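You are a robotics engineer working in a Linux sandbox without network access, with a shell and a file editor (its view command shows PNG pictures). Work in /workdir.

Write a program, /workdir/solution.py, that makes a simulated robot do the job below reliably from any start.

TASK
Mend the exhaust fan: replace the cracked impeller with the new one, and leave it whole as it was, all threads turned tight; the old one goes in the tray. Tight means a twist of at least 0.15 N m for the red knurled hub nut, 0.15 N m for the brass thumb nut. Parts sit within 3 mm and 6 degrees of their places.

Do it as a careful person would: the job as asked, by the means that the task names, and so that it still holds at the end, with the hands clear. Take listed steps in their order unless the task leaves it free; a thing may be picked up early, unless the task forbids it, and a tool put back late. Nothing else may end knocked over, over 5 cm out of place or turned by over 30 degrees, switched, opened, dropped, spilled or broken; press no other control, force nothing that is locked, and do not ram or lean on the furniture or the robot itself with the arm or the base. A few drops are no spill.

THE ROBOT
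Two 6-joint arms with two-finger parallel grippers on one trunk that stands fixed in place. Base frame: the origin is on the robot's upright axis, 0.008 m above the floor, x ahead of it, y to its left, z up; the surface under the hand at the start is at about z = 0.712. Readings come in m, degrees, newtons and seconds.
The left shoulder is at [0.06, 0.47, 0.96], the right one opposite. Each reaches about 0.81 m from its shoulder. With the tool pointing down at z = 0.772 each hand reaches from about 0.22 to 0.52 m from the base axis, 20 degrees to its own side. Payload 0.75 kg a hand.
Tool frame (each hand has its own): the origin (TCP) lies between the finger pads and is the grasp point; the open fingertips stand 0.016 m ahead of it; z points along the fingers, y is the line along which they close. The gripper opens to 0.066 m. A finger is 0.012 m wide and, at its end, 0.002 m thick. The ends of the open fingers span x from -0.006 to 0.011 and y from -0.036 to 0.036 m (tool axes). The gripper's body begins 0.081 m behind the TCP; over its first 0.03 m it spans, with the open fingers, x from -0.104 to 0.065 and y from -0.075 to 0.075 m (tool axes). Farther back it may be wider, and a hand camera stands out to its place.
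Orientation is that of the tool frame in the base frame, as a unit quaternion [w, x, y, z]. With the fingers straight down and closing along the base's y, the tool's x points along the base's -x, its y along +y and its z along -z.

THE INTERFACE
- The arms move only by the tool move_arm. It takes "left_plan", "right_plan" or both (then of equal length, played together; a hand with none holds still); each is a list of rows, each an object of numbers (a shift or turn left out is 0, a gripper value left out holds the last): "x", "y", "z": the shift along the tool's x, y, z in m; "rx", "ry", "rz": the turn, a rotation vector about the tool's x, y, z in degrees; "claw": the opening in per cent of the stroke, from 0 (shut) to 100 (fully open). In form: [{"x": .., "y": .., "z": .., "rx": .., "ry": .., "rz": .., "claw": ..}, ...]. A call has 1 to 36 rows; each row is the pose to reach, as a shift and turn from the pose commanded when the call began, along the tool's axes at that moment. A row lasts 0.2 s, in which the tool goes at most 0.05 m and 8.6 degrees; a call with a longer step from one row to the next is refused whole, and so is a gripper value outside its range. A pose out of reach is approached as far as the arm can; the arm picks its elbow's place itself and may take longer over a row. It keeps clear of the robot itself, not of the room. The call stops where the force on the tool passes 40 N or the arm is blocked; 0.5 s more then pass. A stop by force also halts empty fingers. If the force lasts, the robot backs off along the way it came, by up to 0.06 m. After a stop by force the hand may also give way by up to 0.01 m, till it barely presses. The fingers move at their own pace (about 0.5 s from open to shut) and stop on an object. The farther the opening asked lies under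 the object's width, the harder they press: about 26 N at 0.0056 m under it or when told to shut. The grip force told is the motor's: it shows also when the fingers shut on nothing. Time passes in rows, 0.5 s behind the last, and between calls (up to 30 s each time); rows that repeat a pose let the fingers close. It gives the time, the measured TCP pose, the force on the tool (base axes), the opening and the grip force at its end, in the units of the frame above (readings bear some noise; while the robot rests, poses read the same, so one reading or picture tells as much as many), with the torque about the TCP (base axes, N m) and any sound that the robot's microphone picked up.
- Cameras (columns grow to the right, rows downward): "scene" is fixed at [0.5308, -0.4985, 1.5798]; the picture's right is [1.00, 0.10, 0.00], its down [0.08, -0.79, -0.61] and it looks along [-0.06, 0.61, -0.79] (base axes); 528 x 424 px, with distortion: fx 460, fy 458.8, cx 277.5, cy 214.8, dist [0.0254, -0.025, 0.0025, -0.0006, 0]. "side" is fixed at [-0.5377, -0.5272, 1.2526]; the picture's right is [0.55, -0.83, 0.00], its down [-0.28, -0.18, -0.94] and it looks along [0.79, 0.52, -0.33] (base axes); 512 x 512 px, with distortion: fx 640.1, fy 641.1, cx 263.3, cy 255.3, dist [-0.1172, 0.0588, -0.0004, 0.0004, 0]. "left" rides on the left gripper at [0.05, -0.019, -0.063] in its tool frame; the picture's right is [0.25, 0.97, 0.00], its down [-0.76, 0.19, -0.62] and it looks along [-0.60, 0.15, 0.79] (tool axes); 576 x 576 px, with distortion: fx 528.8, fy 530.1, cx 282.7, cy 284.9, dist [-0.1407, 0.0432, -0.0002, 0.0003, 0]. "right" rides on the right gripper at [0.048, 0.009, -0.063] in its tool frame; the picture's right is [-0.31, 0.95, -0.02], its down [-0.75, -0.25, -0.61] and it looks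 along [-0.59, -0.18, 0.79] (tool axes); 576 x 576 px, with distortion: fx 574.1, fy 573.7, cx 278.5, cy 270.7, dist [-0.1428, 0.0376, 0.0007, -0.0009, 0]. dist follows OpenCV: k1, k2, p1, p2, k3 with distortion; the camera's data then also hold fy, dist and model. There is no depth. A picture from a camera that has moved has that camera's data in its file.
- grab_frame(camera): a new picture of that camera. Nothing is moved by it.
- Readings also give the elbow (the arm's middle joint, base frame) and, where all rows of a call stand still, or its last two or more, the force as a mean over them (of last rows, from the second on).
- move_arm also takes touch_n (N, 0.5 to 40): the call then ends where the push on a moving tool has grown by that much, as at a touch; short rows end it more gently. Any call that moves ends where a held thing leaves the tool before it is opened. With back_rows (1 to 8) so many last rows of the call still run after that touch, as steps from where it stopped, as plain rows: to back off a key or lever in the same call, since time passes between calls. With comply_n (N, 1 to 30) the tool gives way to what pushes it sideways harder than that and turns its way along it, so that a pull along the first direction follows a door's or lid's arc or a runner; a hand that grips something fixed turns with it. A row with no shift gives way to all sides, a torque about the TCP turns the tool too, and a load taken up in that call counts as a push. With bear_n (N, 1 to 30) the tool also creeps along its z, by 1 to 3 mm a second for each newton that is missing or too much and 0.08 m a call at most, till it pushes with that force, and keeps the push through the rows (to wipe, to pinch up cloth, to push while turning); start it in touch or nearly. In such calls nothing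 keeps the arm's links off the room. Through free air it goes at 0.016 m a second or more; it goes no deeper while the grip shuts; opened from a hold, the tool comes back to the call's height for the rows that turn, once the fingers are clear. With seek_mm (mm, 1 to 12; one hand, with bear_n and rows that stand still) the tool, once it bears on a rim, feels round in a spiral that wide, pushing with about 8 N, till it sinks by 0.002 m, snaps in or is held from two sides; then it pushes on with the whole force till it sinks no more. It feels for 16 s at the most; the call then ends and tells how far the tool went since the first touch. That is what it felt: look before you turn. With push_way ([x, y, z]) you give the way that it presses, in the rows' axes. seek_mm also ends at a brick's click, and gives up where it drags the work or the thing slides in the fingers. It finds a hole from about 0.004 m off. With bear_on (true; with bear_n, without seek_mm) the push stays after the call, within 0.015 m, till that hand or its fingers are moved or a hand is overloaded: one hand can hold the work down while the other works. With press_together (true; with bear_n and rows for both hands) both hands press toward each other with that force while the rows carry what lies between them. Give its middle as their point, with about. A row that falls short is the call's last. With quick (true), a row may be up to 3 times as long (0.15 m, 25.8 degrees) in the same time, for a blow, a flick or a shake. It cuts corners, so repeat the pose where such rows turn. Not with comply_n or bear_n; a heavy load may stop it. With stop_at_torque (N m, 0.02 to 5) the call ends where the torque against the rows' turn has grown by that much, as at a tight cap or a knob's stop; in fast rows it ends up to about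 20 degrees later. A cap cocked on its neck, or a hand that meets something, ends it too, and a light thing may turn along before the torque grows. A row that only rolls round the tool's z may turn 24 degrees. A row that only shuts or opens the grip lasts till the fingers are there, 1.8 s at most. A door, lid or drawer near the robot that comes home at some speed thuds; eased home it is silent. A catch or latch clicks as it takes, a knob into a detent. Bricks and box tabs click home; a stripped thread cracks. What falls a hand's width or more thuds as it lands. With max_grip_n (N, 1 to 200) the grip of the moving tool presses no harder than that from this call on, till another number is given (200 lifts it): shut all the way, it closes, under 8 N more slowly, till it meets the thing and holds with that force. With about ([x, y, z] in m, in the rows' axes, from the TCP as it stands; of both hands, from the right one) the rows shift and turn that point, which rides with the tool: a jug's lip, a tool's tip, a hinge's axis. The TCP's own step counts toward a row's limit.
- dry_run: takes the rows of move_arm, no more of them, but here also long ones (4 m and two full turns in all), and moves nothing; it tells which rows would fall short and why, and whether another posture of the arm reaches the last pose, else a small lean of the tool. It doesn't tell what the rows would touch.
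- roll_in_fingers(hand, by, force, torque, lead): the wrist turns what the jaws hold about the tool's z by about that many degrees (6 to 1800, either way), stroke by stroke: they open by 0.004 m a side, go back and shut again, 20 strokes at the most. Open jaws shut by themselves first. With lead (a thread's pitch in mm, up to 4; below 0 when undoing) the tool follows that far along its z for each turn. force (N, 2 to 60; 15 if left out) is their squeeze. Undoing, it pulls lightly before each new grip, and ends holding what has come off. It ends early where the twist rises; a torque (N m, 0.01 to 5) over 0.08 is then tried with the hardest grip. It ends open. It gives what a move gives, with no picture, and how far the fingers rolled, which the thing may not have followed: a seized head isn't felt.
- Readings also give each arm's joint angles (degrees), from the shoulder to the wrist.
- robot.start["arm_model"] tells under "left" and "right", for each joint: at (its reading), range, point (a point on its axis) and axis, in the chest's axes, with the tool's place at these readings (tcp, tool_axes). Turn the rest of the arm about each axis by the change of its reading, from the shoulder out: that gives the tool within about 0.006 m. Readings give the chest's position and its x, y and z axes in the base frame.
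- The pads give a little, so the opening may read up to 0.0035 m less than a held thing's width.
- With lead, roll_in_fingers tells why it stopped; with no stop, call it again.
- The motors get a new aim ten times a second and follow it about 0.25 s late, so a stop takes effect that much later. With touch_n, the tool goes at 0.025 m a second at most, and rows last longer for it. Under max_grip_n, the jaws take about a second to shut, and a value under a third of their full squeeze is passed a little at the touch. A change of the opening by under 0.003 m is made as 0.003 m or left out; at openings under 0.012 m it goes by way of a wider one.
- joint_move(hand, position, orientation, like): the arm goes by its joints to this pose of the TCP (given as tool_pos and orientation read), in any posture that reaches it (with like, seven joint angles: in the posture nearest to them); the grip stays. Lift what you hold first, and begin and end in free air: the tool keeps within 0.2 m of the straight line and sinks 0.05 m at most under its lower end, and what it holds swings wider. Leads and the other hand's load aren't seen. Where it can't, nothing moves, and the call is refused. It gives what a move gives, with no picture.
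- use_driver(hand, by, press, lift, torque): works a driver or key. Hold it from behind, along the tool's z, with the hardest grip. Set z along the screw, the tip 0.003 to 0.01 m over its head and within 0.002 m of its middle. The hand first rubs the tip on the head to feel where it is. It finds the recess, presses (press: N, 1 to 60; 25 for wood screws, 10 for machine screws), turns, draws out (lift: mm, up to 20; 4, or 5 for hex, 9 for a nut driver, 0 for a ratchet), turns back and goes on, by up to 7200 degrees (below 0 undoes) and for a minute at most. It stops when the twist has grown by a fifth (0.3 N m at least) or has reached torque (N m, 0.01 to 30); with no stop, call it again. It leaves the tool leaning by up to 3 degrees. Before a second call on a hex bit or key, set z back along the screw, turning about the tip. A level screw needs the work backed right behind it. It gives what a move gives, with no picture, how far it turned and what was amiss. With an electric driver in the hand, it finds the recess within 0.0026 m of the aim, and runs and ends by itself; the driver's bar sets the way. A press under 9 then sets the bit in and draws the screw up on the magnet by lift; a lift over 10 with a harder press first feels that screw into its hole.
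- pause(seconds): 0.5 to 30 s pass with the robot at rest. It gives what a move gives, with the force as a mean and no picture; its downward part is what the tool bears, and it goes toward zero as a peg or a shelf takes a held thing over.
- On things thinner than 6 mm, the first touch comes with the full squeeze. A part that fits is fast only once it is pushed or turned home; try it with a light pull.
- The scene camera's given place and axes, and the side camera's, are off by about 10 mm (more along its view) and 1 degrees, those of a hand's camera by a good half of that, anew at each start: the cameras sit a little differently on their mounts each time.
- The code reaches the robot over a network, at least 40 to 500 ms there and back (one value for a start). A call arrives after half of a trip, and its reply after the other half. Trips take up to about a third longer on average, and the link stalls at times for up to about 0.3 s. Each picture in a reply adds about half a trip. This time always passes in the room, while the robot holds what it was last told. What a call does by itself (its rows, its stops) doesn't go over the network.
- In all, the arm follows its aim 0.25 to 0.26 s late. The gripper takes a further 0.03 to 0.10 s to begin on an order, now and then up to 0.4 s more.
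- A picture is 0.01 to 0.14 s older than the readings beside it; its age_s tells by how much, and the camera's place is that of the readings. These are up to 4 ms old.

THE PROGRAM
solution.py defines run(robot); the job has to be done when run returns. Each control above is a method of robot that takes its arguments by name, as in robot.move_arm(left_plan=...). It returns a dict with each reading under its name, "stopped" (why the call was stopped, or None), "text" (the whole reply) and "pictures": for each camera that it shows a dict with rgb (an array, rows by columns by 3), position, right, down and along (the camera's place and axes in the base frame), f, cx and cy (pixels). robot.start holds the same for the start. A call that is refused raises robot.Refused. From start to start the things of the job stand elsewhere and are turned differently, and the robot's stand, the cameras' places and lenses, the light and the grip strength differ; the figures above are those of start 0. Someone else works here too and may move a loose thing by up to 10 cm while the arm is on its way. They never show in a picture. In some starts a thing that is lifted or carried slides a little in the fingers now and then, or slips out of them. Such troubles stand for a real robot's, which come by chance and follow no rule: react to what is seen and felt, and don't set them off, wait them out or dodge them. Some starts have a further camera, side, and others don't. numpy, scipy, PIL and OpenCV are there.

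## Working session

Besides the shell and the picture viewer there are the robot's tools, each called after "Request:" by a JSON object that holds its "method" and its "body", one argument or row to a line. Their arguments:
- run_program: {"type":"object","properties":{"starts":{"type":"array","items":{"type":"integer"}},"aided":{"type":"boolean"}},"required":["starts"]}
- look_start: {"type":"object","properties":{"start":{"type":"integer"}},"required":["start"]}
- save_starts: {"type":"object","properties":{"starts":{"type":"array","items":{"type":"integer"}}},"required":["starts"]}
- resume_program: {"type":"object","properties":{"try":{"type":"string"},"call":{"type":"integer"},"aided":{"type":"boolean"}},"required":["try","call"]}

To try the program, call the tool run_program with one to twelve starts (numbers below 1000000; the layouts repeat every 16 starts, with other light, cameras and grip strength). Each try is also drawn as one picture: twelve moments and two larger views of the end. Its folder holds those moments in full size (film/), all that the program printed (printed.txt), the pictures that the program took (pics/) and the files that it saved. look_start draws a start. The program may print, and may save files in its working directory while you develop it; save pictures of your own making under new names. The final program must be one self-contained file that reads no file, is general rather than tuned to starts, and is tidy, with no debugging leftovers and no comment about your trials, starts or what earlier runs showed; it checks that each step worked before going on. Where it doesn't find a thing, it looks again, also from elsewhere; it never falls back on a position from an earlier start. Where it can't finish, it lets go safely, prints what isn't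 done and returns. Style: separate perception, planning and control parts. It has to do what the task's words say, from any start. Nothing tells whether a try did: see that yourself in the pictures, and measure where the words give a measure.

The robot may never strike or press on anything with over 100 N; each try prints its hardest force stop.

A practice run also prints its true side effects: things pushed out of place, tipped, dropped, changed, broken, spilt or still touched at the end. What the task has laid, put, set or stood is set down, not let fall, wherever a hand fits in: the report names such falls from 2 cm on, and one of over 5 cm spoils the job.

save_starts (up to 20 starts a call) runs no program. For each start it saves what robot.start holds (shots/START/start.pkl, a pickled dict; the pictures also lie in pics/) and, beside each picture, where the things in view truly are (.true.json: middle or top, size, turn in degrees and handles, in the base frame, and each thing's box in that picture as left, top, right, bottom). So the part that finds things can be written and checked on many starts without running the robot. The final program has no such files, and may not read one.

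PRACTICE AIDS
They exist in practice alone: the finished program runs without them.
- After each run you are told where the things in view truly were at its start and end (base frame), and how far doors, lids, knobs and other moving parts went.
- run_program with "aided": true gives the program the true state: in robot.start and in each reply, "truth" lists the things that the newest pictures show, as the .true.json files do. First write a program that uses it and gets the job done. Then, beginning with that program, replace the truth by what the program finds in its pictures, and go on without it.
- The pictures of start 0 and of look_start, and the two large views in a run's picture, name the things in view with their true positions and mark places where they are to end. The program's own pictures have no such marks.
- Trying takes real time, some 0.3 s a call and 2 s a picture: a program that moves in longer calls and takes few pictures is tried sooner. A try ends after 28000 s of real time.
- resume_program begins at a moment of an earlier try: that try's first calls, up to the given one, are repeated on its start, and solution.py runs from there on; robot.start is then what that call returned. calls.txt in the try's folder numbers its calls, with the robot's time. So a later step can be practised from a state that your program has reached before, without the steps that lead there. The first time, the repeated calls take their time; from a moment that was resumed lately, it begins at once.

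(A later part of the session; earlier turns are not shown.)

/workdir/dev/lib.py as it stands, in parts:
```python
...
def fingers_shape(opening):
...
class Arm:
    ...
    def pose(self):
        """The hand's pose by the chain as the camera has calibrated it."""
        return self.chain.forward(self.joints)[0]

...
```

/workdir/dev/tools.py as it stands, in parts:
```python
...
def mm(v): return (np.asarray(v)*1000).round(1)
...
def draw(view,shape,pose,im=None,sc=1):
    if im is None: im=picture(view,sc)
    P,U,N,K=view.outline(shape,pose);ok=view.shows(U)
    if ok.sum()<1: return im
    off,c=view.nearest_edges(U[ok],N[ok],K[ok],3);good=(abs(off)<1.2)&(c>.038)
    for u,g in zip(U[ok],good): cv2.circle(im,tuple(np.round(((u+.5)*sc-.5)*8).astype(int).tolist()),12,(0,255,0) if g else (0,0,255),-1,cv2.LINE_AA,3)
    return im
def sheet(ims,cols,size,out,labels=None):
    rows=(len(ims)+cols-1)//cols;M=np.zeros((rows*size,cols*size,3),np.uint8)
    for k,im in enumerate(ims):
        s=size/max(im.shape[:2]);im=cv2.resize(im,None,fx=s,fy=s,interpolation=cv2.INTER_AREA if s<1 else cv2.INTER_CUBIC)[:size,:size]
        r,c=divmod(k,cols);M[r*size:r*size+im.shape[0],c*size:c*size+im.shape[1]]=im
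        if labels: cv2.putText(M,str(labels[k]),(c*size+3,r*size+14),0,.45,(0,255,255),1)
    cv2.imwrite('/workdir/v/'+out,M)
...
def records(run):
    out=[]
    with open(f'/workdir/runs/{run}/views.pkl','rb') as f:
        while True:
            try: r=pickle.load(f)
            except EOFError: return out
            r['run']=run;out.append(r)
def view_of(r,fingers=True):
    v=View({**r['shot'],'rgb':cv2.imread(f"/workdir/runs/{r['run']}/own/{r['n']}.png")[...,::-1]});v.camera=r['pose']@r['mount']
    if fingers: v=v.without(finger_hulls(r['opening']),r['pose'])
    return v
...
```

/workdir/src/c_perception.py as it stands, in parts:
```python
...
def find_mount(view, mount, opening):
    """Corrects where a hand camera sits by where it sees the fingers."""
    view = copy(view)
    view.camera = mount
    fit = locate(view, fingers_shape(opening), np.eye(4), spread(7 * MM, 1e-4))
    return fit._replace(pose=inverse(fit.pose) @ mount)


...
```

```bash
cd /workdir && grep mount runs/038_start87/out.txt; cd dev; cat > t57.py <<'E'
from tools import *
run=sys.argv[1];ims=[];L=[]
for r in records(run):
    if r['n']>45 or r['opening']>.05 or r['side']!='left': continue
    v=view_of(r,False);f=find_mount(v,r['mount'],r['opening']);print(r['n'],mm(f.pose[:3,3]),'%.2f/%d'%f[2:],mm(np.sqrt(np.diag(f.covariance)[:3])),mm(r['opening']))
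    v.camera=f.pose;ims.append(draw(v,fingers_shape(r['opening']),np.eye(4)));L.append(r['n'])
print(mm(records(run)[0]['mount'][:3,3]))
sheet(ims[:6],3,430,'a.png',L)
E
python t57.py 038_start87
```

```text
28 mount [ 53.9  -8.2 -62.4] [-0.6 -4.2 -1.8] [ 0. -0. -0.] 0.65/55
69 mount [ 55.1  23.2 -62. ] [-2.  -4.7 -1.2] [-0. -0.  0.] 0.60/48
6 [ 57.  -10.  -67.9] 0.51/43 [0.1 0.1 0.2] 40.0
8 [ 57.  -10.  -67.8] 0.54/45 [0.1 0.1 0.2] 40.0
10 [ 57.  -10.  -67.9] 0.57/48 [0.1 0.1 0.2] 40.0
12 [ 57.6 -10.3 -70.5] 0.61/51 [0.1 0.  0.2] 40.0
14 [ 57.  -10.  -67.8] 0.57/48 [0.1 0.1 0.2] 40.0
16 [ 56.9 -10.  -67.7] 0.56/47 [0.1 0.1 0.2] 40.0
18 [ 53.9  -8.2 -62.4] 0.65/55 [0.1 0.  0.2] 40.0
20 [ 57.  -10.  -67.8] 0.58/49 [0.1 0.1 0.2] 40.0
22 [ 54.   -8.2 -62.5] 0.65/55 [0.1 0.1 0.2] 40.0
24 [ 57.3 -10.2 -68.3] 0.62/52 [0.1 0.1 0.2] 40.0
26 [ 57.  -10.  -67.8] 0.57/48 [0.1 0.1 0.2] 40.0
28 [ 54.   -8.2 -62.6] 0.65/55 [0.1 0.  0.2] 40.0
[ 53.3 -12.4 -64.3]
```

View /workdir/v/a.png

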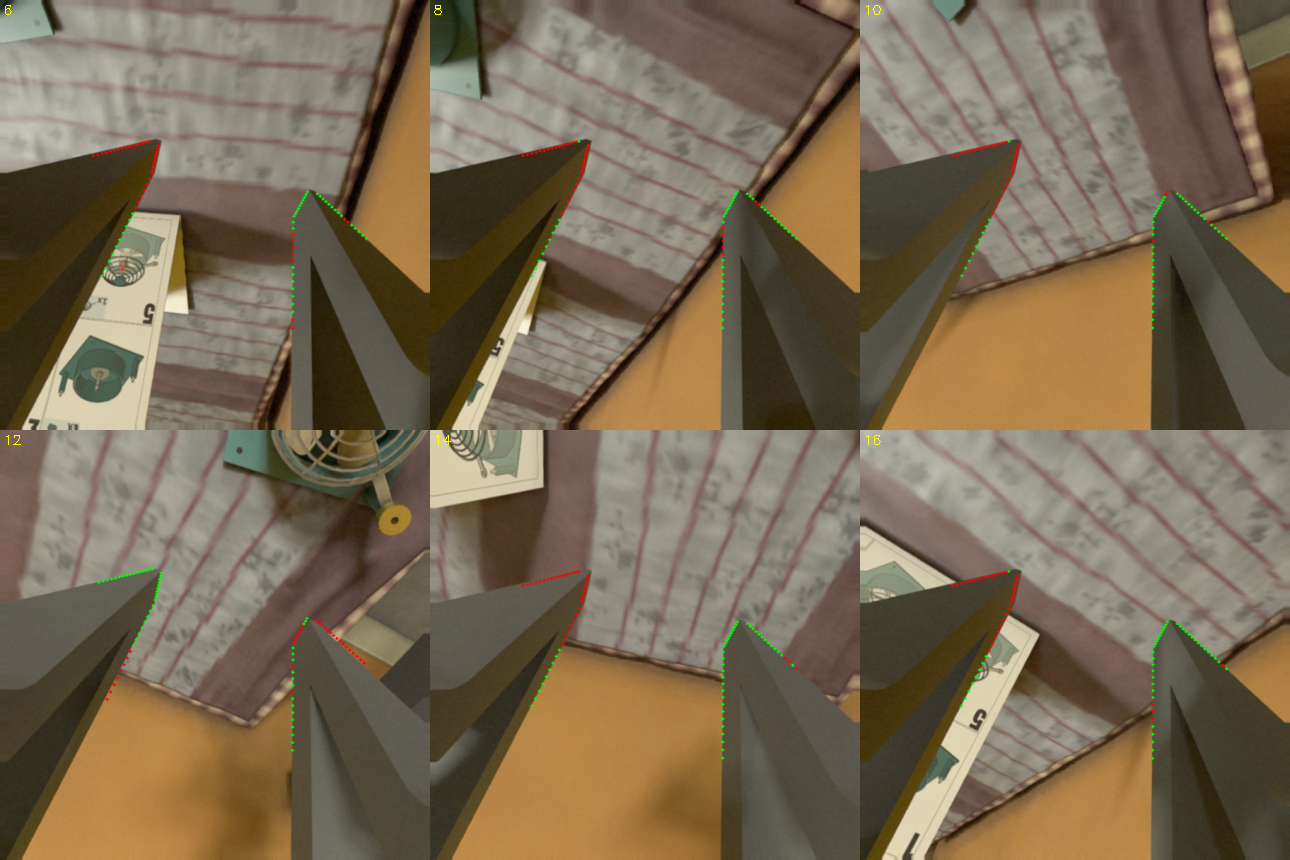

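```bash
cd /workdir && wc -l src/*.py && cat src/c_perception.py
```

```text
  118 src/a_geometry.py
  242 src/b_shapes.py
  508 src/c_perception.py
  337 src/d_planning.py
  237 src/e_control.py
  714 src/f_job.py
 2156 total
# ======================================================================================
# Perception
# ======================================================================================

# `count` edge points of a shape were matched, which is `share` of those in view.
Fit = namedtuple("Fit", "pose covariance share count")
REACHES = (10, 8, 6, 4, 3, 3)

# Tints, as weights on the logarithms of red, green and blue.
BRASS, RED = (0.6, 0.4, -1), (1, -0.7, -0.3)


def spread(shift, tilt, yaw=1e-4, height=None):
    """A covariance for the pose of a thing, from standard deviations in the outer axes."""
    return np.diag([shift, shift, shift if height is None else height, tilt, tilt, yaw]) ** 2


class View:
    """One picture, freed of lens distortion, with the pose of its camera."""

    BORDER = 16
    DIRECTIONS = 16

    def __init__(self, picture):
        self.focal = np.array([picture["f"], picture.get("fy", picture["f"])])
        self.middle = np.array([picture["cx"], picture["cy"]]) + self.BORDER
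        raw, straight = np.eye(3), np.eye(3)
        raw[:2] = np.c_[np.diag(self.focal), self.middle - self.BORDER]
        straight[:2] = np.c_[np.diag(self.focal), self.middle]
        rows, columns = picture["rgb"].shape[:2]
        x, y = cv2.initUndistortRectifyMap(
            raw, np.array(picture.get("dist", np.zeros(5)), float), None, straight,
            (columns + 2 * self.BORDER, rows + 2 * self.BORDER), cv2.CV_32F)
        smooth = cv2.GaussianBlur(np.float32(picture["rgb"]), (0, 0), 0.6)
        self.rgb = cv2.remap(smooth, x, y, cv2.INTER_LINEAR, borderMode=cv2.BORDER_REPLICATE)
        self.free = np.uint8((x > 3) & (x < columns - 4) & (y > 3) & (y < rows - 4))
        self.free[[0, -1]] = self.free[:, [0, -1]] = 0
        left, _, right = np.linalg.svd(np.c_[picture["right"], picture["down"], picture["along"]])
        self.camera = pose_of(picture["position"], left @ right)
        self.maps = {}

    def project(self, points):
        local = carry(inverse(self.camera), points)
        return local[..., :2] / np.maximum(local[..., 2:], 2 * MM) * self.focal + self.middle

    def homogeneous(self, points):
        """Three rows: the points' columns and rows times their depths, and the depths."""
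        local = carry(inverse(self.camera), points)
        local[:, :2] = local[:, :2] * self.focal + local[:, 2:] * self.middle
        return np.ascontiguousarray(local.T, np.float32)

    def onto_level(self, pose, height):
        """An upright pose, slid along the line of sight to a given height."""
        eye = self.camera[:3, 3]
        ray = pose[:3, 3] - eye
        return upright(eye + ray * (height - eye[2]) / ray[2], yaw_of(pose))

    def without(self, hulls, pose, margin=5):
        """The view less what lies behind these convex sets of points."""
        view = copy(self)
        view.free, view.maps = self.free.copy(), {}
        for points in hulls:
            outline = cv2.convexHull(np.int32(np.round(self.project(carry(pose, points)))))
            cv2.fillConvexPoly(view.free, outline, 0)
            cv2.polylines(view.free, [outline], True, 0, 2 * margin)
        return view

    def index(self, pixels):
        """Rows and columns of the pixels; those outside fall on the picture's unused border."""
        whole = np.clip(pixels + 0.5, 0, np.array(self.free.shape[::-1]) - 1).astype(np.int32)
        return whole[..., 1], whole[..., 0]

    def shows(self, pixels):
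        return self.free[self.index(pixels)] > 0

    def tone(self, tint):
        return np.log(self.rgb + 25) @ np.float32(tint)

    def outline(self, shape, pose):
        """The shape's visible edges: outer points, pixels, normals in the picture and kinds."""
        own, tangents, kinds = shape.seen_from(carry(inverse(pose), self.camera[:3, 3]))
        points = carry(pose, own)
        pixels = self.project(points)
        along = unit(self.project(carry(pose, own + 0.1 * MM * tangents)) - pixels)
        return points, pixels, np.c_[-along[:, 1], along[:, 0]], kinds

    def nearest_edges(self, pixels, normals, kinds, reach):
        """For each pixel the offset along its normal to the likeliest edge, and its contrast."""
        steps = np.arange(-reach - 3, reach + 3.01, 0.5)
        lines = pixels[:, None] + steps[:, None] * normals[:, None]
        sideways = np.c_[normals[:, 1], -normals[:, 0]][:, None]
        profile = np.mean([cv2.remap(self.rgb, np.float32(lines + k * sideways), None,
                                     cv2.INTER_LINEAR, borderMode=cv2.BORDER_REPLICATE)
                           for k in range(-2, 3)], 0)
        level = profile.mean((1, 2))[:, None] + 20
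        jump = profile[:, 8:-4] - profile[:, 4:-8]
        step = np.linalg.norm(jump, axis=2) / level / 1.7
        green = np.log((profile[..., 1] + 12) / (profile[..., 0] + 12))
        response = np.choose(kinds[:, None], [
            step,
            (step / 2 + (green[:, 4:-8] - green[:, 8:-4]).clip(0))
            * (green[:, :-12] - green[:, 12:] > 0.06),
            jump.mean(2).clip(0) / level])
        steps = steps[7:-7]
        before, here, after = response[:, :-2], response[:, 1:-1], response[:, 2:]
        peaks = here * ((here >= before) & (here > after))
        merit = np.sqrt(peaks) * np.exp(-0.5 * (steps / (0.8 * reach)) ** 2)
        best = np.arange(len(pixels)), merit.argmax(1)
        bend = np.minimum(before[best] - 2 * here[best] + after[best], -1e-9)
        fraction = np.clip(0.5 * (before[best] - after[best]) / bend, -0.5, 0.5)
        return steps[best[1]] + 0.5 * fraction, peaks[best]

    @cached_property
    def gradients(self):
        tones = cv2.GaussianBlur(np.log(self.rgb + 12), (0, 0), 1.0)
        return cv2.Sobel(tones, -1, 1, 0, scale=1 / 8), cv2.Sobel(tones, -1, 0, 1, scale=1 / 8)

    def evidence(self, kind, direction, slack):
        """How much each pixel looks like lying within `slack` of an edge of this kind."""
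        if (kind, direction, slack) in self.maps:
            return self.maps[kind, direction, slack]
        cos, sin = around(np.array(direction * 2 * np.pi / self.DIRECTIONS))[:2].tolist()
        across = cv2.addWeighted(self.gradients[0], cos, self.gradients[1], sin, 0)
        along = cv2.addWeighted(self.gradients[0], -sin, self.gradients[1], cos, 0)
        if kind == STEP:
            mix = np.full((1, 3), 280.0)
            strength = (np.sqrt(cv2.transform(across * across, mix))
                        - 1.5 * np.sqrt(cv2.transform(along * along, mix)))
        else:
            mix = np.array([[33.0, -33, 0]] if kind == GREEN else [[8.0, 8, 8]])
            strength = cv2.transform(across, mix) - 1.5 * abs(cv2.transform(along, mix))
        near = cv2.dilate(np.clip(strength - 0.1, 0, 1) * self.free, disc(slack))
        clutter = 0.12 + 0.6 * cv2.blur(near, (12 * slack,) * 2)
        self.maps[kind, direction, slack] = self.free * (
            cv2.GaussianBlur(near, (0, 0), 0.6 * slack) - clutter)
        return self.maps[kind, direction, slack]


def refine(view, shape, expected, covariance, start=None, reaches=REACHES):
    """Fits the shape's pose to the edges in the picture, weighed against what was expected."""
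    pose = expected if start is None else start
    trust = np.linalg.inv(covariance)
    for reach in reaches:
        outline = view.outline(shape, pose)
        points, pixels, normals, kinds = (column[view.shows(outline[1])] for column in outline)
        if len(points) < 6:
            return Fit(expected, covariance, 0.0, 0)
        reach = min(reach, 2 + int(0.17 * outline[1].std(0).sum()))
        offsets, contrast = view.nearest_edges(pixels, normals, kinds, reach)
        slopes = np.stack([((view.project(points + 1e-5 * axis) - pixels) * normals).sum(1) / 1e-5
                           for axis in np.eye(3)], 1)
        jacobian = np.c_[slopes, np.cross(points - pose[:3, 3], slopes)]
        clarity = np.clip((contrast - 0.02) / 0.06, 0, 1)
        step, pull = np.zeros(6), trust @ gap(pose, expected)
        for width in reach * np.array([1, 0.6, 0.35, 0.25]):
            weighted = jacobian.T * clarity / (1 + ((offsets - jacobian @ step) / width) ** 2) ** 2
            information = weighted @ jacobian + trust
            step = np.linalg.solve(information, weighted @ offsets + pull)
        pose = nudged(pose, step)
    matched = (abs(offsets - jacobian @ step) < 1.2) & (clarity > 0.3)
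    return Fit(pose, np.linalg.inv(information), matched.mean(), matched.sum())


def ladder(half, step):
    return np.arange(-round(half / step), round(half / step) + 1) * step


def grid(halves, steps):
    axes = np.meshgrid(*[ladder(half, step) for half, step in zip(halves, steps)])
    return np.stack([axis.ravel() for axis in axes], 1)


def candidates(view, shape, middle, ranges, slack, thinning=1):
    """Scores poses within the ranges (x, y, z, yaw) of the middle one; gives the best few."""
    points = view.outline(shape, middle)[0]
    ray = points.mean(0) - view.camera[:3, 3]
    pitch = 1.3 * slack * np.linalg.norm(ray) / view.focal[0]
    radius = np.linalg.norm(points - points.mean(0), axis=1).mean()
    lattice = grid(ranges[:3], (pitch, pitch, pitch * max(abs(ray[2]), radius) / radius))
    batches, found = np.array_split(lattice, 1 + len(lattice) // 20000), []
    for yaw, shifts in product(ladder(ranges[3], pitch / radius), batches):
        moves = view.homogeneous(view.camera[:3, 3] + shifts)
        pose = nudged(middle, np.r_[0, 0, 0, 0, 0, yaw])
        points, _, normals, kinds = (column[::thinning] for column in view.outline(shape, pose))
        turns = np.arctan2(normals[:, 1], normals[:, 0]) / (2 * np.pi)
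        directions = np.round(turns * view.DIRECTIONS).astype(int)
        directions %= np.where(kinds == STEP, view.DIRECTIONS // 2, view.DIRECTIONS)
        scores = np.zeros(len(shifts), np.float32)
        for kind, direction in set(zip(kinds, directions)):
            alike = points[(kinds == kind) & (directions == direction)]
            x, y, depth = view.homogeneous(alike)[:, :, None] + moves[:, None]
            depth = np.maximum(depth, 2 * MM)
            scores += cv2.remap(view.evidence(kind, direction, slack), x / depth, y / depth,
                                cv2.INTER_NEAREST).sum(0)
        for _ in range(3):
            best = scores.argmax()
            found.append((scores[best], shifted(pose, shifts[best])))
            scores[np.linalg.norm(shifts - shifts[best], axis=1) < 3 * pitch] = -np.inf
    return found


def foremost(scored, count):
    return [pose for _, pose in sorted(scored, key=lambda one: -one[0])[:count]]


def quality(fit):
    return fit.count * fit.share ** 2


def best_of(fits):
    return max(fits, key=quality, default=Fit(None, None, 0.0, 0))


def most_agreed(fits):
    """Of fits in several views, the one that the others bear out best."""
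    def support(fit):
        return quality(fit) + sum(quality(other) for other in fits
                                  if distance(fit.pose, other.pose) < 20 * MM) * 3

    return max(fits, key=support, default=None)


def locate(view, shape, expected, covariance, slack=3):
    """Finds the shape anywhere within 2.5 standard deviations of the expected pose."""
    ranges = 2.5 * np.sqrt(np.diag(covariance))[[0, 1, 2, 5]]
    starts = foremost(candidates(view, shape, expected, ranges, slack), 4)
    return best_of(refine(view, shape, expected, covariance, start) for start in starts)


def search(view, shape, centre, radius, period, tilt, height):
    """Fits of a shape that lies like the pose `centre`, within `radius` of it, turned any way.

    `tilt` and `height` are the standard deviations of the level that it lies on.
    """
    size = min(0.4 * (view.camera - centre)[2, 3], 2 * radius)
    corners = grid((size / 2, size / 2, 0), [size / 2] * 3)
    ranges = (size / 2, size / 2, 2 * height, period / 2)
    covariance = spread(30 * MM, tilt, 10 * DEG if period else 1e-4, height)
    tiles = [shifted(centre, shift) for shift in grid((radius, radius, 0), [size] * 3)]
    for tile in tiles:
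        if view.shows(view.project(tile[:3, 3] + corners)).sum() > 1:
            scored = candidates(view, shape, tile, ranges, 5, 1 + shape.count // 180)
            for start in foremost(scored, 3 if len(tiles) > 1 else 12):
                expected = shifted(start, (centre - start)[2, 3] * UP)
                yield refine(view, shape, expected, covariance, start, (14, 12) + REACHES)


def disc(radius):
    return cv2.getStructuringElement(cv2.MORPH_ELLIPSE, (2 * round(radius) + 1,) * 2)


def patches(view, tint, radius, height):
    """Where on a level a patch of that radius has most of a tint beyond its surroundings."""
    steps = ladder(1.6 * (view.camera[2, 3] - height), radius / 5)
    points = np.stack(np.meshgrid(*view.camera[:2, 3:] + steps, height), -1)[:, :, 0]
    pixels = np.float32(view.project(points))
    tone = cv2.remap(view.tone(tint), pixels, None, cv2.INTER_LINEAR,
                     borderMode=cv2.BORDER_REPLICATE)
    excess = cv2.morphologyEx(cv2.blur(tone, (3, 3)), cv2.MORPH_TOPHAT, disc(10))
    excess = cv2.GaussianBlur(excess * view.shows(pixels), (0, 0), 2.5)
    peaks = (excess == cv2.dilate(excess, disc(7))) & (excess > 0.28)
    return foremost(zip(excess[peaks], points[peaks]), 4)


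def stands_out(view, tint, points):
    """Whether the outline of a convex set of points has more of a tint within it than round it."""
    pixels, rays = view.project(points), around(np.arange(24) * np.pi / 12)[:, :2]
    middle = (pixels.min(0) + pixels.max(0)) / 2
    radii = (((pixels - middle) @ rays.T).max(0) / np.maximum(rays @ rays.T, 1e-3)).min(1)
    rings = np.array([0.5, 0.6, 0.7, 0.8, 1.3, 1.45, 1.6])[:, None, None] * radii[:, None] * rays
    tones = cv2.blur(view.tone(tint), (3, 3))[view.index(middle + rings)]
    return np.percentile(tones[:4].mean(0) - tones[4:].mean(0), 25) > 0.18


def find_mount(view, mount, opening):
    """Corrects where a hand camera sits by where it sees the fingers."""
    view = copy(view)
    view.camera = mount
    fit = locate(view, fingers_shape(opening), np.eye(4), spread(7 * MM, 1e-4))
    return fit._replace(pose=inverse(fit.pose) @ mount)


Sighting = namedtuple("Sighting", "joints camera fit")
Calibration = namedtuple("Calibration", "chain mount size landmark misfit")


def wobble(point, pivot, shift, angle):
    """The covariance of a pose at `point` that is seen from an unsure pose at `pivot`."""
    arm = lever(point[:3, 3] - pivot[:3, 3])
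    return arm @ spread(shift, angle, angle) @ arm.T


def sight(view, joints, shape, pose, rough):
    """A sighting of a landmark whose pose is known well or roughly, if the view shows it."""
    if view.shows(view.outline(shape, pose)[1]).sum() < 150:
        return None
    doubt = (8 * MM, 2.5 * DEG) if rough else (5 * MM, 1 * DEG)
    fit = locate(view, shape, pose, wobble(pose, view.camera, *doubt), 5)
    fit = refine(view, shape, fit.pose, spread(20 * MM, 5 * DEG, 5 * DEG))
    return Sighting(joints, view.camera, fit) if fit.share > 0.65 and fit.count > 120 else None


def calibrate(chain, mount, sightings, landmark, known):
    """Corrects an arm and its camera so that all sightings of an upright landmark agree.

    Unless the landmark is known, its pose and its size are found too.
    """
    freedom = 1e-3 if known else 1
    deviations = np.r_[np.array([1.5, 1.5, 1.5, 3, 2, 3, 0.5, 0.5, 0.5]) * DEG, [6 * MM] * 3,
                       freedom * np.array([0.05, 0.05, 0.05, 0, 0, 10 * DEG, 0.04])]
    whiteners = [np.linalg.inv(np.linalg.cholesky(
        4 * fit.covariance + wobble(fit.pose, camera, 0.6 * MM, 0.15 * DEG)))
        for _, camera, fit in sightings]

    def explain(numbers):
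        offsets, twist, shift, step, growth = np.split(numbers * deviations, [6, 9, 12, 18])
        size, place = 1 + growth[0], nudged(landmark, step)
        arm = chain.corrected(offsets, shift)
        pivot = 0.5 * FINGER_TIP * UP
        seat = pose_of(pivot, turn(twist)) @ shifted(mount, -pivot)
        misfit = []
        for (joints, camera, fit), whitener in zip(sightings, whiteners):
            local = inverse(camera) @ fit.pose
            local[:3, 3] *= size
            misfit.append(whitener @ gap(place, arm.forward(joints)[0] @ seat @ local))
        return Calibration(arm, seat, size, place, np.concatenate(misfit))

    return explain(least_squares(lambda numbers: np.r_[explain(numbers).misfit, numbers],
                                 np.zeros(len(deviations)), loss="soft_l1", f_scale=3).x)


def bare_table(views, points):
    """Which points of a level grid lie on a bare surface: there the views show the same pattern."""
    window = (21, 21)
    patterns = []
    for view in views:
        pixels = np.float32(view.project(points))
        tone = cv2.remap(np.log(cv2.blur(view.rgb, (3, 3)).sum(2) + 30), pixels, None,
                         cv2.INTER_LINEAR)
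        detail = cv2.GaussianBlur(tone, (0, 0), 1) - cv2.GaussianBlur(tone, (0, 0), 3)
        detail /= np.sqrt(cv2.GaussianBlur(detail * detail, (0, 0), 3)) + 1e-3
        patterns.append(detail * view.shows(pixels))
    likeness = np.zeros(points.shape[:2])
    for first, second in combinations(patterns, 2):
        energy = np.maximum(cv2.blur(first * first, window), cv2.blur(second * second, window))
        for shift in product(range(-2, 3), repeat=2):
            common = cv2.blur(first * np.roll(second, shift, (0, 1)), window)
            likeness = np.maximum(likeness, common / (energy + 0.05))
    return likeness > 0.55


class Thing:
    """Something with a shape, a last known pose, and the turn after which it looks the same."""

    def __init__(self, name, shape, period=0.0):
        self.name, self.shape, self.period = name, shape, period
        self.pose = self.tint = None
        self.on_pin = False

    def turned_like(self, pose, yaw):
        """Of the poses that look like the given one, that with its yaw nearest to `yaw`."""
        angle = wrap(yaw - yaw_of(pose))
        if self.period:
            angle -= wrap(angle, self.period)
        return pose @ upright((0, 0, 0), angle)

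    def period_at(self, pose):
        """The turn about the vertical after which it looks the same in that pose; 0 for any."""
        return 2 * np.pi if on_edge(pose) else self.period


class Part(Thing):
    """A part of the fan. It sits on a pin (the shaft or the studs) that ends at `pin` height.

    It is gripped where it is `width` wide, with the fingertips `tips` above its foot. After a
    fall it may lie at one of the `tilts` (degrees). Small parts are spotted by their `tint`.
    """

    def __init__(self, name, shape, scale, seat, pin, width, tips, period=0.0, pitch=0.0,
                 tilts=(0,), tint=None):
        super().__init__(name, shape.placed(scale=scale), period)
        self.seat = upright(scale * np.array(seat, float))
        self.travel = scale * (pin - seat[2])
        self.width, self.tips, self.pitch = scale * width, scale * tips, scale * pitch
        self.tilts, self.tint = np.array(tilts) * DEG, tint
        self.holes = np.zeros((1, 3))
        self.on_pin = True
        self.rise = self.thread = 0.0
        self.engaged = self.travel

    @property
    def screwed_on(self):
        return 0 < 0.3 * self.pitch < self.engaged

    @property
    def free_run(self):
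        """How far a nut can surely run down its thread before it meets its seat."""
        return max(self.thread - self.engaged - 0.6 * MM, self.rise - 2.5 * MM)


class Bench:
    """What is known about the fan, its parts and the tray."""

    def __init__(self, scale):
        self.scale = scale
        self.fan = Thing("fan", housing_shape().placed(scale=scale), np.pi)
        self.tray = Thing("tray", tray_shape().placed(scale=MM), np.pi / 2)
        self.near_nut, self.far_nut = (
            Part(name, thumb_nut_shape(), scale, (x, 0, 65), STUD_TOP, 26, 7.3, pitch=1,
                 tilts=(0, 45, 90, 180), tint=BRASS)
            for name, x in (("near thumb nut", -POST_OFFSET), ("far thumb nut", POST_OFFSET)))
        self.guard = Part("guard", guard_shape(), scale, (0, 0, 61), STUD_TOP, 32, 40, np.pi,
                          tilts=(0, 44))
        self.guard.holes = scale * np.array([(-POST_OFFSET, 0, 0), (POST_OFFSET, 0, 0)])
        self.hub_nut = Part("hub nut", hub_nut_shape(), scale, (0, 0, 72), SHAFT_TOP, 26.6, 2.5,
                            pitch=1.25, tilts=(0, 90, 180), tint=RED)
        self.collar = Part("collar", collar_shape(), scale, (0, 0, 62), SHAFT_TOP, 21, 2.2,
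                           tilts=(0, 90), tint=BRASS)
        self.old, self.new = (
            Part(name, impeller_shape(), scale, (0, 0, HUB_SEAT), SHAFT_TOP, 34, 18.5, 72 * DEG)
            for name in ("cracked impeller", "new impeller"))
        self.new.on_pin = False
        self.fasteners = [self.near_nut, self.far_nut, self.guard, self.hub_nut, self.collar]
        self.parts = self.fasteners + [self.old, self.new]
        self.table = None

    def note(self, thing, pose):
        thing.pose = pose
        for part in self.parts:
            if part.on_pin and thing is self.fan:
                part.pose = self.above_seat(part, part.rise)

    def above_seat(self, part, rise):
        return self.fan.pose @ shifted(part.seat, rise * UP)

    def offset(self, part, pose):
        """How far at most a part's holes are beside their pins, and above their seats."""
        seat = self.above_seat(part, 0)
        gaps = carry(inverse(seat) @ part.turned_like(pose, yaw_of(seat)), part.holes) - part.holes
        return np.linalg.norm(gaps[:, :2], axis=1).max(), gaps[:, 2].max()

    def assembly(self):
        """The fan's shape with the parts that are on it, less the blades, which may turn."""
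        shape = housing_shape() + stud_shape().placed((POST_OFFSET, 0, 0)).repeated(2)
        parts = [self.near_nut, self.far_nut, self.guard]
        if not self.guard.on_pin:
            covered = self.old.on_pin or self.new.on_pin
            shape += rim_shape() + shaft_shape()
            shape += hub_shape().placed(HUB_SEAT * UP) if covered else motor_shape()
            parts = self.fasteners
        return sum((part.shape.placed(part.seat[:3, 3] + part.rise * UP)
                    for part in parts if part.on_pin), shape.placed(scale=self.scale))

    def shape_of(self, thing):
        return self.assembly() if thing is self.fan else thing.shape

    def standing(self, *besides):
        """The things whose places on the table are known."""
        things = [self.fan, self.tray] + [part for part in self.parts if not part.on_pin]
        return [thing for thing in things if thing.pose is not None and thing not in besides]

    def obstacles(self, *besides):
        return [(self.shape_of(thing), thing.pose) for thing in self.standing(*besides)]

    def in_tray(self, pose):
        return abs(carry(inverse(self.tray.pose), pose[:3, 3])[:2]).max() < 30 * MM

    def rests(self, thing, view):
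        """How a thing may lie: its tilt and height over the table, and the doubts of both."""
        if thing is self.tray:
            return [(0, 0, 1 * DEG, 0.04 * (view.camera[2, 3] - self.table))]
        if thing is self.fan or thing.pose is None:
            return [(0, 0, 1 * DEG, 3 * MM)]
        if thing.period:
            return ([(tilt, 3 * MM, 10 * DEG, 7 * MM) for tilt in thing.tilts]
                    + [(0, lift, 10 * DEG, 7 * MM) for lift in (35 * MM, 65 * MM)])
        return [(tilt, 0, 2 * DEG, 3 * MM) for tilt in thing.tilts]

    def scan(self, view, thing, near=None):
        """Good fits of a thing, best first: anywhere in the view, or close to a position."""
        others = self.standing(thing, self.tray)
        if thing in self.parts and thing.pose is not None:
            others = [part for part in self.parts if part is not thing]
        for other in others:
            view = view.without(self.shape_of(other).hulls, other.pose)
        eye, radius = view.camera[:3, 3], thing.shape.radius
        if thing.tint:
            return [fit for spot in patches(view, thing.tint, radius, self.table + 9 * MM)
                    if near is None or np.linalg.norm((spot - near)[:2]) < 40 * MM
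                    for fit in self.fits_round(view, thing, spot, 1.3 * radius)[:1]]
        area = (eye, 1.6 * (eye[2] - self.table)) if near is None else (near, 50 * MM)
        return self.fits_round(view, thing, *area)

    def fits_round(self, view, thing, centre, radius):
        fits = []
        for tilt, lift, *doubts in self.rests(thing, view):
            pose = thing.shape.laid(np.r_[centre[:2], self.table + lift], turn((tilt, 0, 0)))
            fits += search(view, self.shape_of(thing), pose, radius, thing.period_at(pose), *doubts)
        fits = [fit for fit in fits if fit.share > (0.65 if fit.count > 140 else 0.7)
                and fit.count > 0.3 * thing.shape.count]
        if thing.tint:
            fits = [fit for fit in fits
                    if stands_out(view, thing.tint, carry(fit.pose, thing.shape.corners))]
        if thing is self.tray:
            fits = [fit._replace(pose=view.onto_level(fit.pose, self.table)) for fit in fits]
        return sorted(fits, key=quality, reverse=True)
```

```bash
cd /workdir && cat src/a_geometry.py src/b_shapes.py && cat dev/t57.py
```

```text
"""Replace the cracked impeller of an exhaust fan.

The fan is taken apart from the top (thumb nuts, guard, hub nut, collar, impeller), the loose
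parts are parked on the free cloth beside it, and it is built up again round the new impeller.
The arm's readings are only roughly right, so each grasp and each fit is steered by a hand camera.

Parts of this file: geometry, shapes of the things, perception, planning, control, the job.
Lengths are in metres, angles in radians unless named otherwise; a pose is a 4 x 4 matrix.
"""
from collections import namedtuple
from contextlib import contextmanager, suppress
from copy import copy
from functools import cached_property, partial
from itertools import combinations, product, takewhile

import cv2
import numpy as np
from scipy.optimize import least_squares
from scipy.spatial.transform import Rotation

# ======================================================================================
# Geometry
# ======================================================================================

MM = 0.001
DEG = np.pi / 180
UP = np.array([0.0, 0.0, 1.0])
FINGERS_DOWN = np.diag([-1.0, 1.0, -1.0])


def turn(vector):
    return cv2.Rodrigues(np.asarray(vector, float))[0]


def turn_vector(matrix):
    return Rotation.from_matrix(matrix[:3, :3]).as_rotvec()


def unit(vectors):
    return vectors / np.maximum(np.linalg.norm(vectors, axis=-1, keepdims=True), 1e-12)


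def wrap(angle, period=2 * np.pi):
    return (angle + period / 2) % period - period / 2


def pose_of(position=(0, 0, 0), rotation=None):
    pose = np.eye(4)
    pose[:3, 3] = position
    if rotation is not None:
        pose[:3, :3] = rotation
    return pose


def upright(position, yaw=0.0):
    return pose_of(position, turn(UP * yaw))


def pointing_down(position, yaw=0.0):
    return pose_of(position, turn(UP * yaw) @ FINGERS_DOWN)


def yaw_of(pose):
    """The turn about the vertical, of an upright thing or of a hand that points down."""
    return np.arctan2(-pose[0, 1], pose[1, 1])


def tilt_of(pose):
    return np.arccos(np.clip(pose[2, 2], -1, 1))


def on_edge(pose):
    """Whether a thing lies neither upright nor upside down."""
    return np.sin(tilt_of(pose)) > np.sin(9 * DEG)


def levelled(pose):
    return upright(pose[:3, 3], yaw_of(pose))


def inverse(pose):
    return pose_of(-pose[:3, :3].T @ pose[:3, 3], pose[:3, :3].T)


def carry(pose, points):
    return np.asarray(points) @ pose[:3, :3].T + pose[:3, 3]


def shifted(pose, shift):
    return pose_of(pose[:3, 3] + shift, pose[:3, :3])


def nudged(pose, step):
    """The pose shifted by step[:3] and turned about its own origin by step[3:], in outer axes."""
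    return pose_of(pose[:3, 3] + step[:3], turn(step[3:]) @ pose[:3, :3])


def gap(start, end):
    """The step that nudges start to end."""
    return np.r_[end[:3, 3] - start[:3, 3], turn_vector(end[:3, :3] @ start[:3, :3].T)]


def distance(first, second):
    """How far apart two poses are, seen from above."""
    return np.linalg.norm(first[:2, 3] - second[:2, 3])


def lever(arm):
    """Turns a step of a rigid body at one point into its step at the point `arm` away."""
    matrix = np.eye(6)
    matrix[:3, 3:] = np.cross(np.eye(3), arm).T
    return matrix


def around(angles):
    return np.stack([np.cos(angles), np.sin(angles), np.zeros_like(angles)], -1)


# ======================================================================================
# Shapes of the things (own frames with z up from the foot, nominal sizes in millimetres)
# ======================================================================================

# Kinds of edge: any change of colour, the border of something green, the border of something
# dark. The last two run with the thing on their left.
STEP, GREEN, DARK = range(3)

# An edge with a bulge is the outline of a tube of that radius, to the right of its middle line.
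Edges = namedtuple("Edges", "points tangents kinds bulges")
Cylinder = namedtuple("Cylinder", "x y radius bore bottom top")


def hidden(points, eye, cylinders):
    """Which points lie behind one of the cylinders."""
    behind = np.zeros(len(points), bool)
    rays = eye - points
    climb = np.where(abs(rays[:, 2]) < 1e-9, 1e-9, rays[:, 2])
    run = np.maximum((rays[:, :2] ** 2).sum(1), 1e-12)
    for x, y, radius, bore, bottom, top in cylinders:
        enter, leave = np.sort(np.clip(([[bottom], [top]] - points[:, 2]) / climb, 0, 1), 0)
        offsets = points[:, :2] - (x, y)
        nearest = np.clip(-(offsets * rays[:, :2]).sum(1) / run, enter, leave)
        shares = np.array([nearest, enter, leave])[..., None]
        radii = np.linalg.norm(offsets + shares * rays[:, :2], axis=2)
        behind |= (leave - enter > 1e-3) & (radii[0] < 0.99 * radius) & (radii.max(0) > bore)
    return behind


class Shape:
    """Edges to look for, upright cylinders that hide edges, and convex hulls of the bulk."""

    def __init__(self, edges=(), solids=(), hulls=()):
        self.edges, self.solids, self.hulls = list(edges), list(solids), list(hulls)

    def __add__(self, other):
        return Shape(self.edges + other.edges, self.solids + other.solids,
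                     self.hulls + other.hulls)

    @property
    def count(self):
        return sum(len(edges.points) for edges in self.edges)

    @cached_property
    def corners(self):
        return np.concatenate(self.hulls)

    @property
    def radius(self):
        return np.linalg.norm(self.corners[:, :2], axis=1).max()

    def laid(self, position, rotation):
        """The pose in which the shape, turned that way, lies on a level surface at a position."""
        corners = self.corners @ rotation.T
        return pose_of(position - np.r_[corners.mean(0)[:2], corners[:, 2].min()], rotation)

    def placed(self, shift=(0, 0, 0), yaw=0.0, scale=1.0):
        """The shape scaled and turned about its origin, and then shifted."""
        pose, lift = upright(shift, yaw), shift[2]
        edges = [Edges(carry(pose, scale * points), along @ pose[:3, :3].T, kinds, scale * bulges)
                 for points, along, kinds, bulges in self.edges]
        solids = [Cylinder(*carry(pose, (x, y, 0))[:2], radius, bore, bottom + lift, top + lift)
                  for x, y, radius, bore, bottom, top in scale * np.array(self.solids)]
        return Shape(edges, solids, [carry(pose, scale * hull) for hull in self.hulls])

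    def repeated(self, count):
        return sum((self.placed(yaw=2 * np.pi * k / count) for k in range(count)), Shape())

    def contours(self, eye):
        points, tangents, kinds, bulges = (np.concatenate(column) for column in zip(*self.edges))
        sideways = np.cross(tangents, eye - points)
        sine = np.clip(abs(bulges) / np.maximum(np.linalg.norm(sideways, axis=1), 1e-9), 0, 1)
        points = (points + (bulges * np.sqrt(1 - sine ** 2))[:, None] * unit(sideways)
                  + (abs(bulges) * sine)[:, None] * unit(np.cross(sideways, tangents)))
        return points, tangents, kinds

    def seen_from(self, eye):
        """Points, tangents and kinds of the edges that the eye can see."""
        contours = self.contours(eye)
        visible = ~hidden(contours[0], eye, self.solids)
        return [column[visible] for column in contours]


def edge(points, tangents, kind, bulge):
    count = len(points)
    return Shape([Edges(points, tangents, np.full(count, kind), np.full(count, float(bulge)))])


def line(start, end, count, kind=STEP, bulge=0):
    start, end = np.array(start, float), np.array(end, float)
    shares = (np.arange(count)[:, None] + 0.7) / (count + 0.4)
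    return edge(start + shares * (end - start), np.tile(unit(end - start), (count, 1)), kind, bulge)


def ring(radius, height, count, bulge=0):
    angles = np.arange(count) * 2 * np.pi / count
    return edge(radius * around(angles) + height * UP, around(angles + np.pi / 2), STEP, bulge)


def tube(start, end, radius, count):
    return line(start, end, count, bulge=radius) + line(start, end, count, bulge=-radius)


def wire(corners):
    """The bulk of a thin wire."""
    ball = 1.2 * np.r_[np.eye(3), -np.eye(3)]
    return Shape(hulls=[np.r_[start + ball, end + ball]
                        for start, end in zip(corners, corners[1:])])


def solid(radius, bottom, top, bore=0):
    circle = radius * around(np.arange(16) * np.pi / 8)
    return Shape(solids=[Cylinder(0, 0, radius, bore, bottom, top)],
                 hulls=[np.r_[circle + bottom * UP, circle + top * UP]])


def block(low, high):
    return Shape(hulls=[np.array(list(product(*zip(low, high))), float)])


def column(radius, bottom, top, count):
    """An upright cylinder with its flanks and its top edge."""
    flank_count = int(np.clip(count * (top - bottom) / (6 * radius), 2, 10))
    return (solid(radius, bottom, top) + ring(radius, top, count)
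            + tube(bottom * UP, top * UP, radius, flank_count))


FINGER_TIP = 16 * MM


def finger_corner(opening, side, back, camera_side, outer):
    """A corner of a finger's cross-section, `back` behind its tip, in the tool frame."""
    x = 7.6 * MM + 0.209 * back if camera_side else -2.3 * MM - 0.335 * back
    y = 1.9 * MM + 0.415 * back if outer else 0.087 * back
    return x, side * (opening / 2 + y), FINGER_TIP - back


def fingers_shape(opening):
    outline = (((0, True, False), (0, False, False), 10),
               ((0, False, False), (30 * MM, False, False), 16),
               ((20 * MM, True, True), (0, True, True), 16))
    return sum((line(*[finger_corner(opening, side, *end) for end in (start, stop)][::side],
                     count, DARK)
                for side in (-1, 1) for start, stop, count in outline), Shape())


def finger_hulls(opening):
    return [np.array([finger_corner(opening, side, back, camera_side, outer)
                      for back in np.linspace(0, 70 * MM, 5)
                      for camera_side in (True, False) for outer in (True, False)])
            for side in (-1, 1)]


def hand_points():
    """Points on the gripper's body and its camera, in the tool frame."""
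    body = grid((85, 75, 20), (21.25, 25, 20)) + (-20, 0, -101)
    camera = grid((15, 45, 0), (15, 15, 1)) + (55, 0, -50)
    wrist = grid((40, 40, 60), (20, 20, 30)) + (0, 0, -180)
    return np.r_[body, camera, wrist] * MM


POST_OFFSET, STUD_TOP, SHAFT_TOP, HUB_SEAT, TRAY_FLOOR = 100.7, 76.8, 81.8, 32, 4


def housing_shape():
    """The square plate with the duct; the two posts stand on the x axis."""
    corner = 85 * np.sqrt(2)
    plate = line((corner, 0, 3), (0, corner, 3), 40, GREEN).repeated(4)
    plate += block((-85, -85, 0), (85, 85, 3)).placed(yaw=45 * DEG)
    hole = ring(3, 3, 10).placed((0, 101, 0))
    post = (tube(6 * UP, 58 * UP, 7.9, 8) + solid(7.9, 0, 61)).placed((POST_OFFSET, 0, 0))
    return plate + (hole + post).repeated(2) + solid(66.25, 0, 61, bore=62.6)


def rim_shape():
    return ring(66.25, 61, 60) + ring(62.6, 61, 60)


def hub_shape():
    return column(17.05, 14, 29.8, 36) + solid(17.05, 0, 14) + ring(4.3, 29.8, 12)


def impeller_shape():
    """A tall hub with five pitched blades low on it; the first one lies along x."""
    pitch = turn((24 * DEG, 0, 0))
    half = [(20, 7.75), (45, 16.55), (50.5, 16.5), (54.5, 11), (56.5, 3)]
    corners = [pitch @ (u, side * v, 0) + 10 * UP for side in (-1, 1) for u, v in half[::-side]]
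    blade = Shape(hulls=[np.array(corners + [10 * UP])])
    for first, count in ((0, 7), (3, 3), (5, 3), (8, 7)):
        blade += line(corners[first], corners[first + 1], count, bulge=0.8)
    return blade.repeated(5) + hub_shape()


def motor_shape():
    return ring(25.85, 27, 30)


def shaft_shape():
    return tube(36 * UP, 71 * UP, 3.9, 10) + solid(3.9, 30, 80) + ring(3.05, SHAFT_TOP, 14)


def stud_shape():
    return tube(65 * UP, 74 * UP, 2.8, 3) + solid(2.8, 61, 75) + ring(2, STUD_TOP, 8)


def collar_shape():
    return column(10.5, 0, 10, 36) + ring(10.5, 0, 30) + ring(4.3, 10, 14) + ring(4.3, 0, 14)


def hub_nut_shape():
    dome = ring(6.5, 12.2, 60, bulge=6.5) + solid(11, 0, 16.5) + solid(7, 0, 19)
    knurl = solid(13, 0, 14) + tube(2 * UP, 11 * UP, 13.3, 4)
    return knurl + ring(13, 0, 48) + ring(13, 14, 36) + dome + ring(4.2, 0, 14)


def thumb_nut_shape():
    neck = solid(7, 0, 6) + ring(7, 0, 20) + ring(3.23, 0, 12)
    return column(12.88, 6, 16.9, 40) + ring(3.23, 16.9, 12) + ring(13, 6, 30) + neck


def guard_shape():
    """A dome of wire rings with a knob on top and two eyed arms along x."""
    shape = (ring(14.5, 49.3, 40, bulge=1.5) + tube(38 * UP, 48 * UP, 16, 3) + ring(16, 36.6, 30)
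             + solid(16.15, 36.6, 49.3))
    rings = [(26, 37.1), (37, 33), (47, 26), (57, 16), (63.8, 4.9)]
    circle = around(np.arange(25) * np.pi / 12)
    for radius, height in rings:
        flanks = ring(radius - 0.75, height, 18) + ring(radius + 0.65, height, 18)
        shape += flanks.placed(yaw=10 * DEG) + wire(radius * circle + (height - 0.7) * UP)
    spoke = wire([np.array([radius, 0, height - 1]) for radius, height in [(16, 39)] + rings])
    eye = ring(9.05, 3.8, 16) + ring(3.55, 3.8, 10) + solid(9, 0, 3.7)
    arm = line((68, 4.9, 3.8), (92, 4.9, 3.8), 7) + line((68, -4.9, 3.8), (92, -4.9, 3.8), 7)
    arm += block((62, -5, 0), (95, 5, 3.8)) + eye.placed((POST_OFFSET, 0, 0))
    return shape + spoke.repeated(6) + arm.repeated(2)


def tray_shape():
    rim = line((66, 73.5, 20), (-66, 73.5, 20), 24) + line((73, 68, 20), (68, 73, 20), 1)
    wall = rim + line((60, 71, 2), (-60, 71, 2), 10) + block((-77, 71, 0), (77, 77, 20))
    return wall.repeated(4) + block((-80, -80, 0), (80, 80, TRAY_FLOOR))


from tools import *
run=sys.argv[1];ims=[];L=[]
for r in records(run):
    if r['n']>45 or r['opening']>.05 or r['side']!='left': continue
    v=view_of(r,False);f=find_mount(v,r['mount'],r['opening']);print(r['n'],mm(f.pose[:3,3]),'%.2f/%d'%f[2:],mm(np.sqrt(np.diag(f.covariance)[:3])),mm(r['opening']))
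    v.camera=f.pose;ims.append(draw(v,fingers_shape(r['opening']),np.eye(4)));L.append(r['n'])
print(mm(records(run)[0]['mount'][:3,3]))
sheet(ims[:6],3,430,'a.png',L)
```

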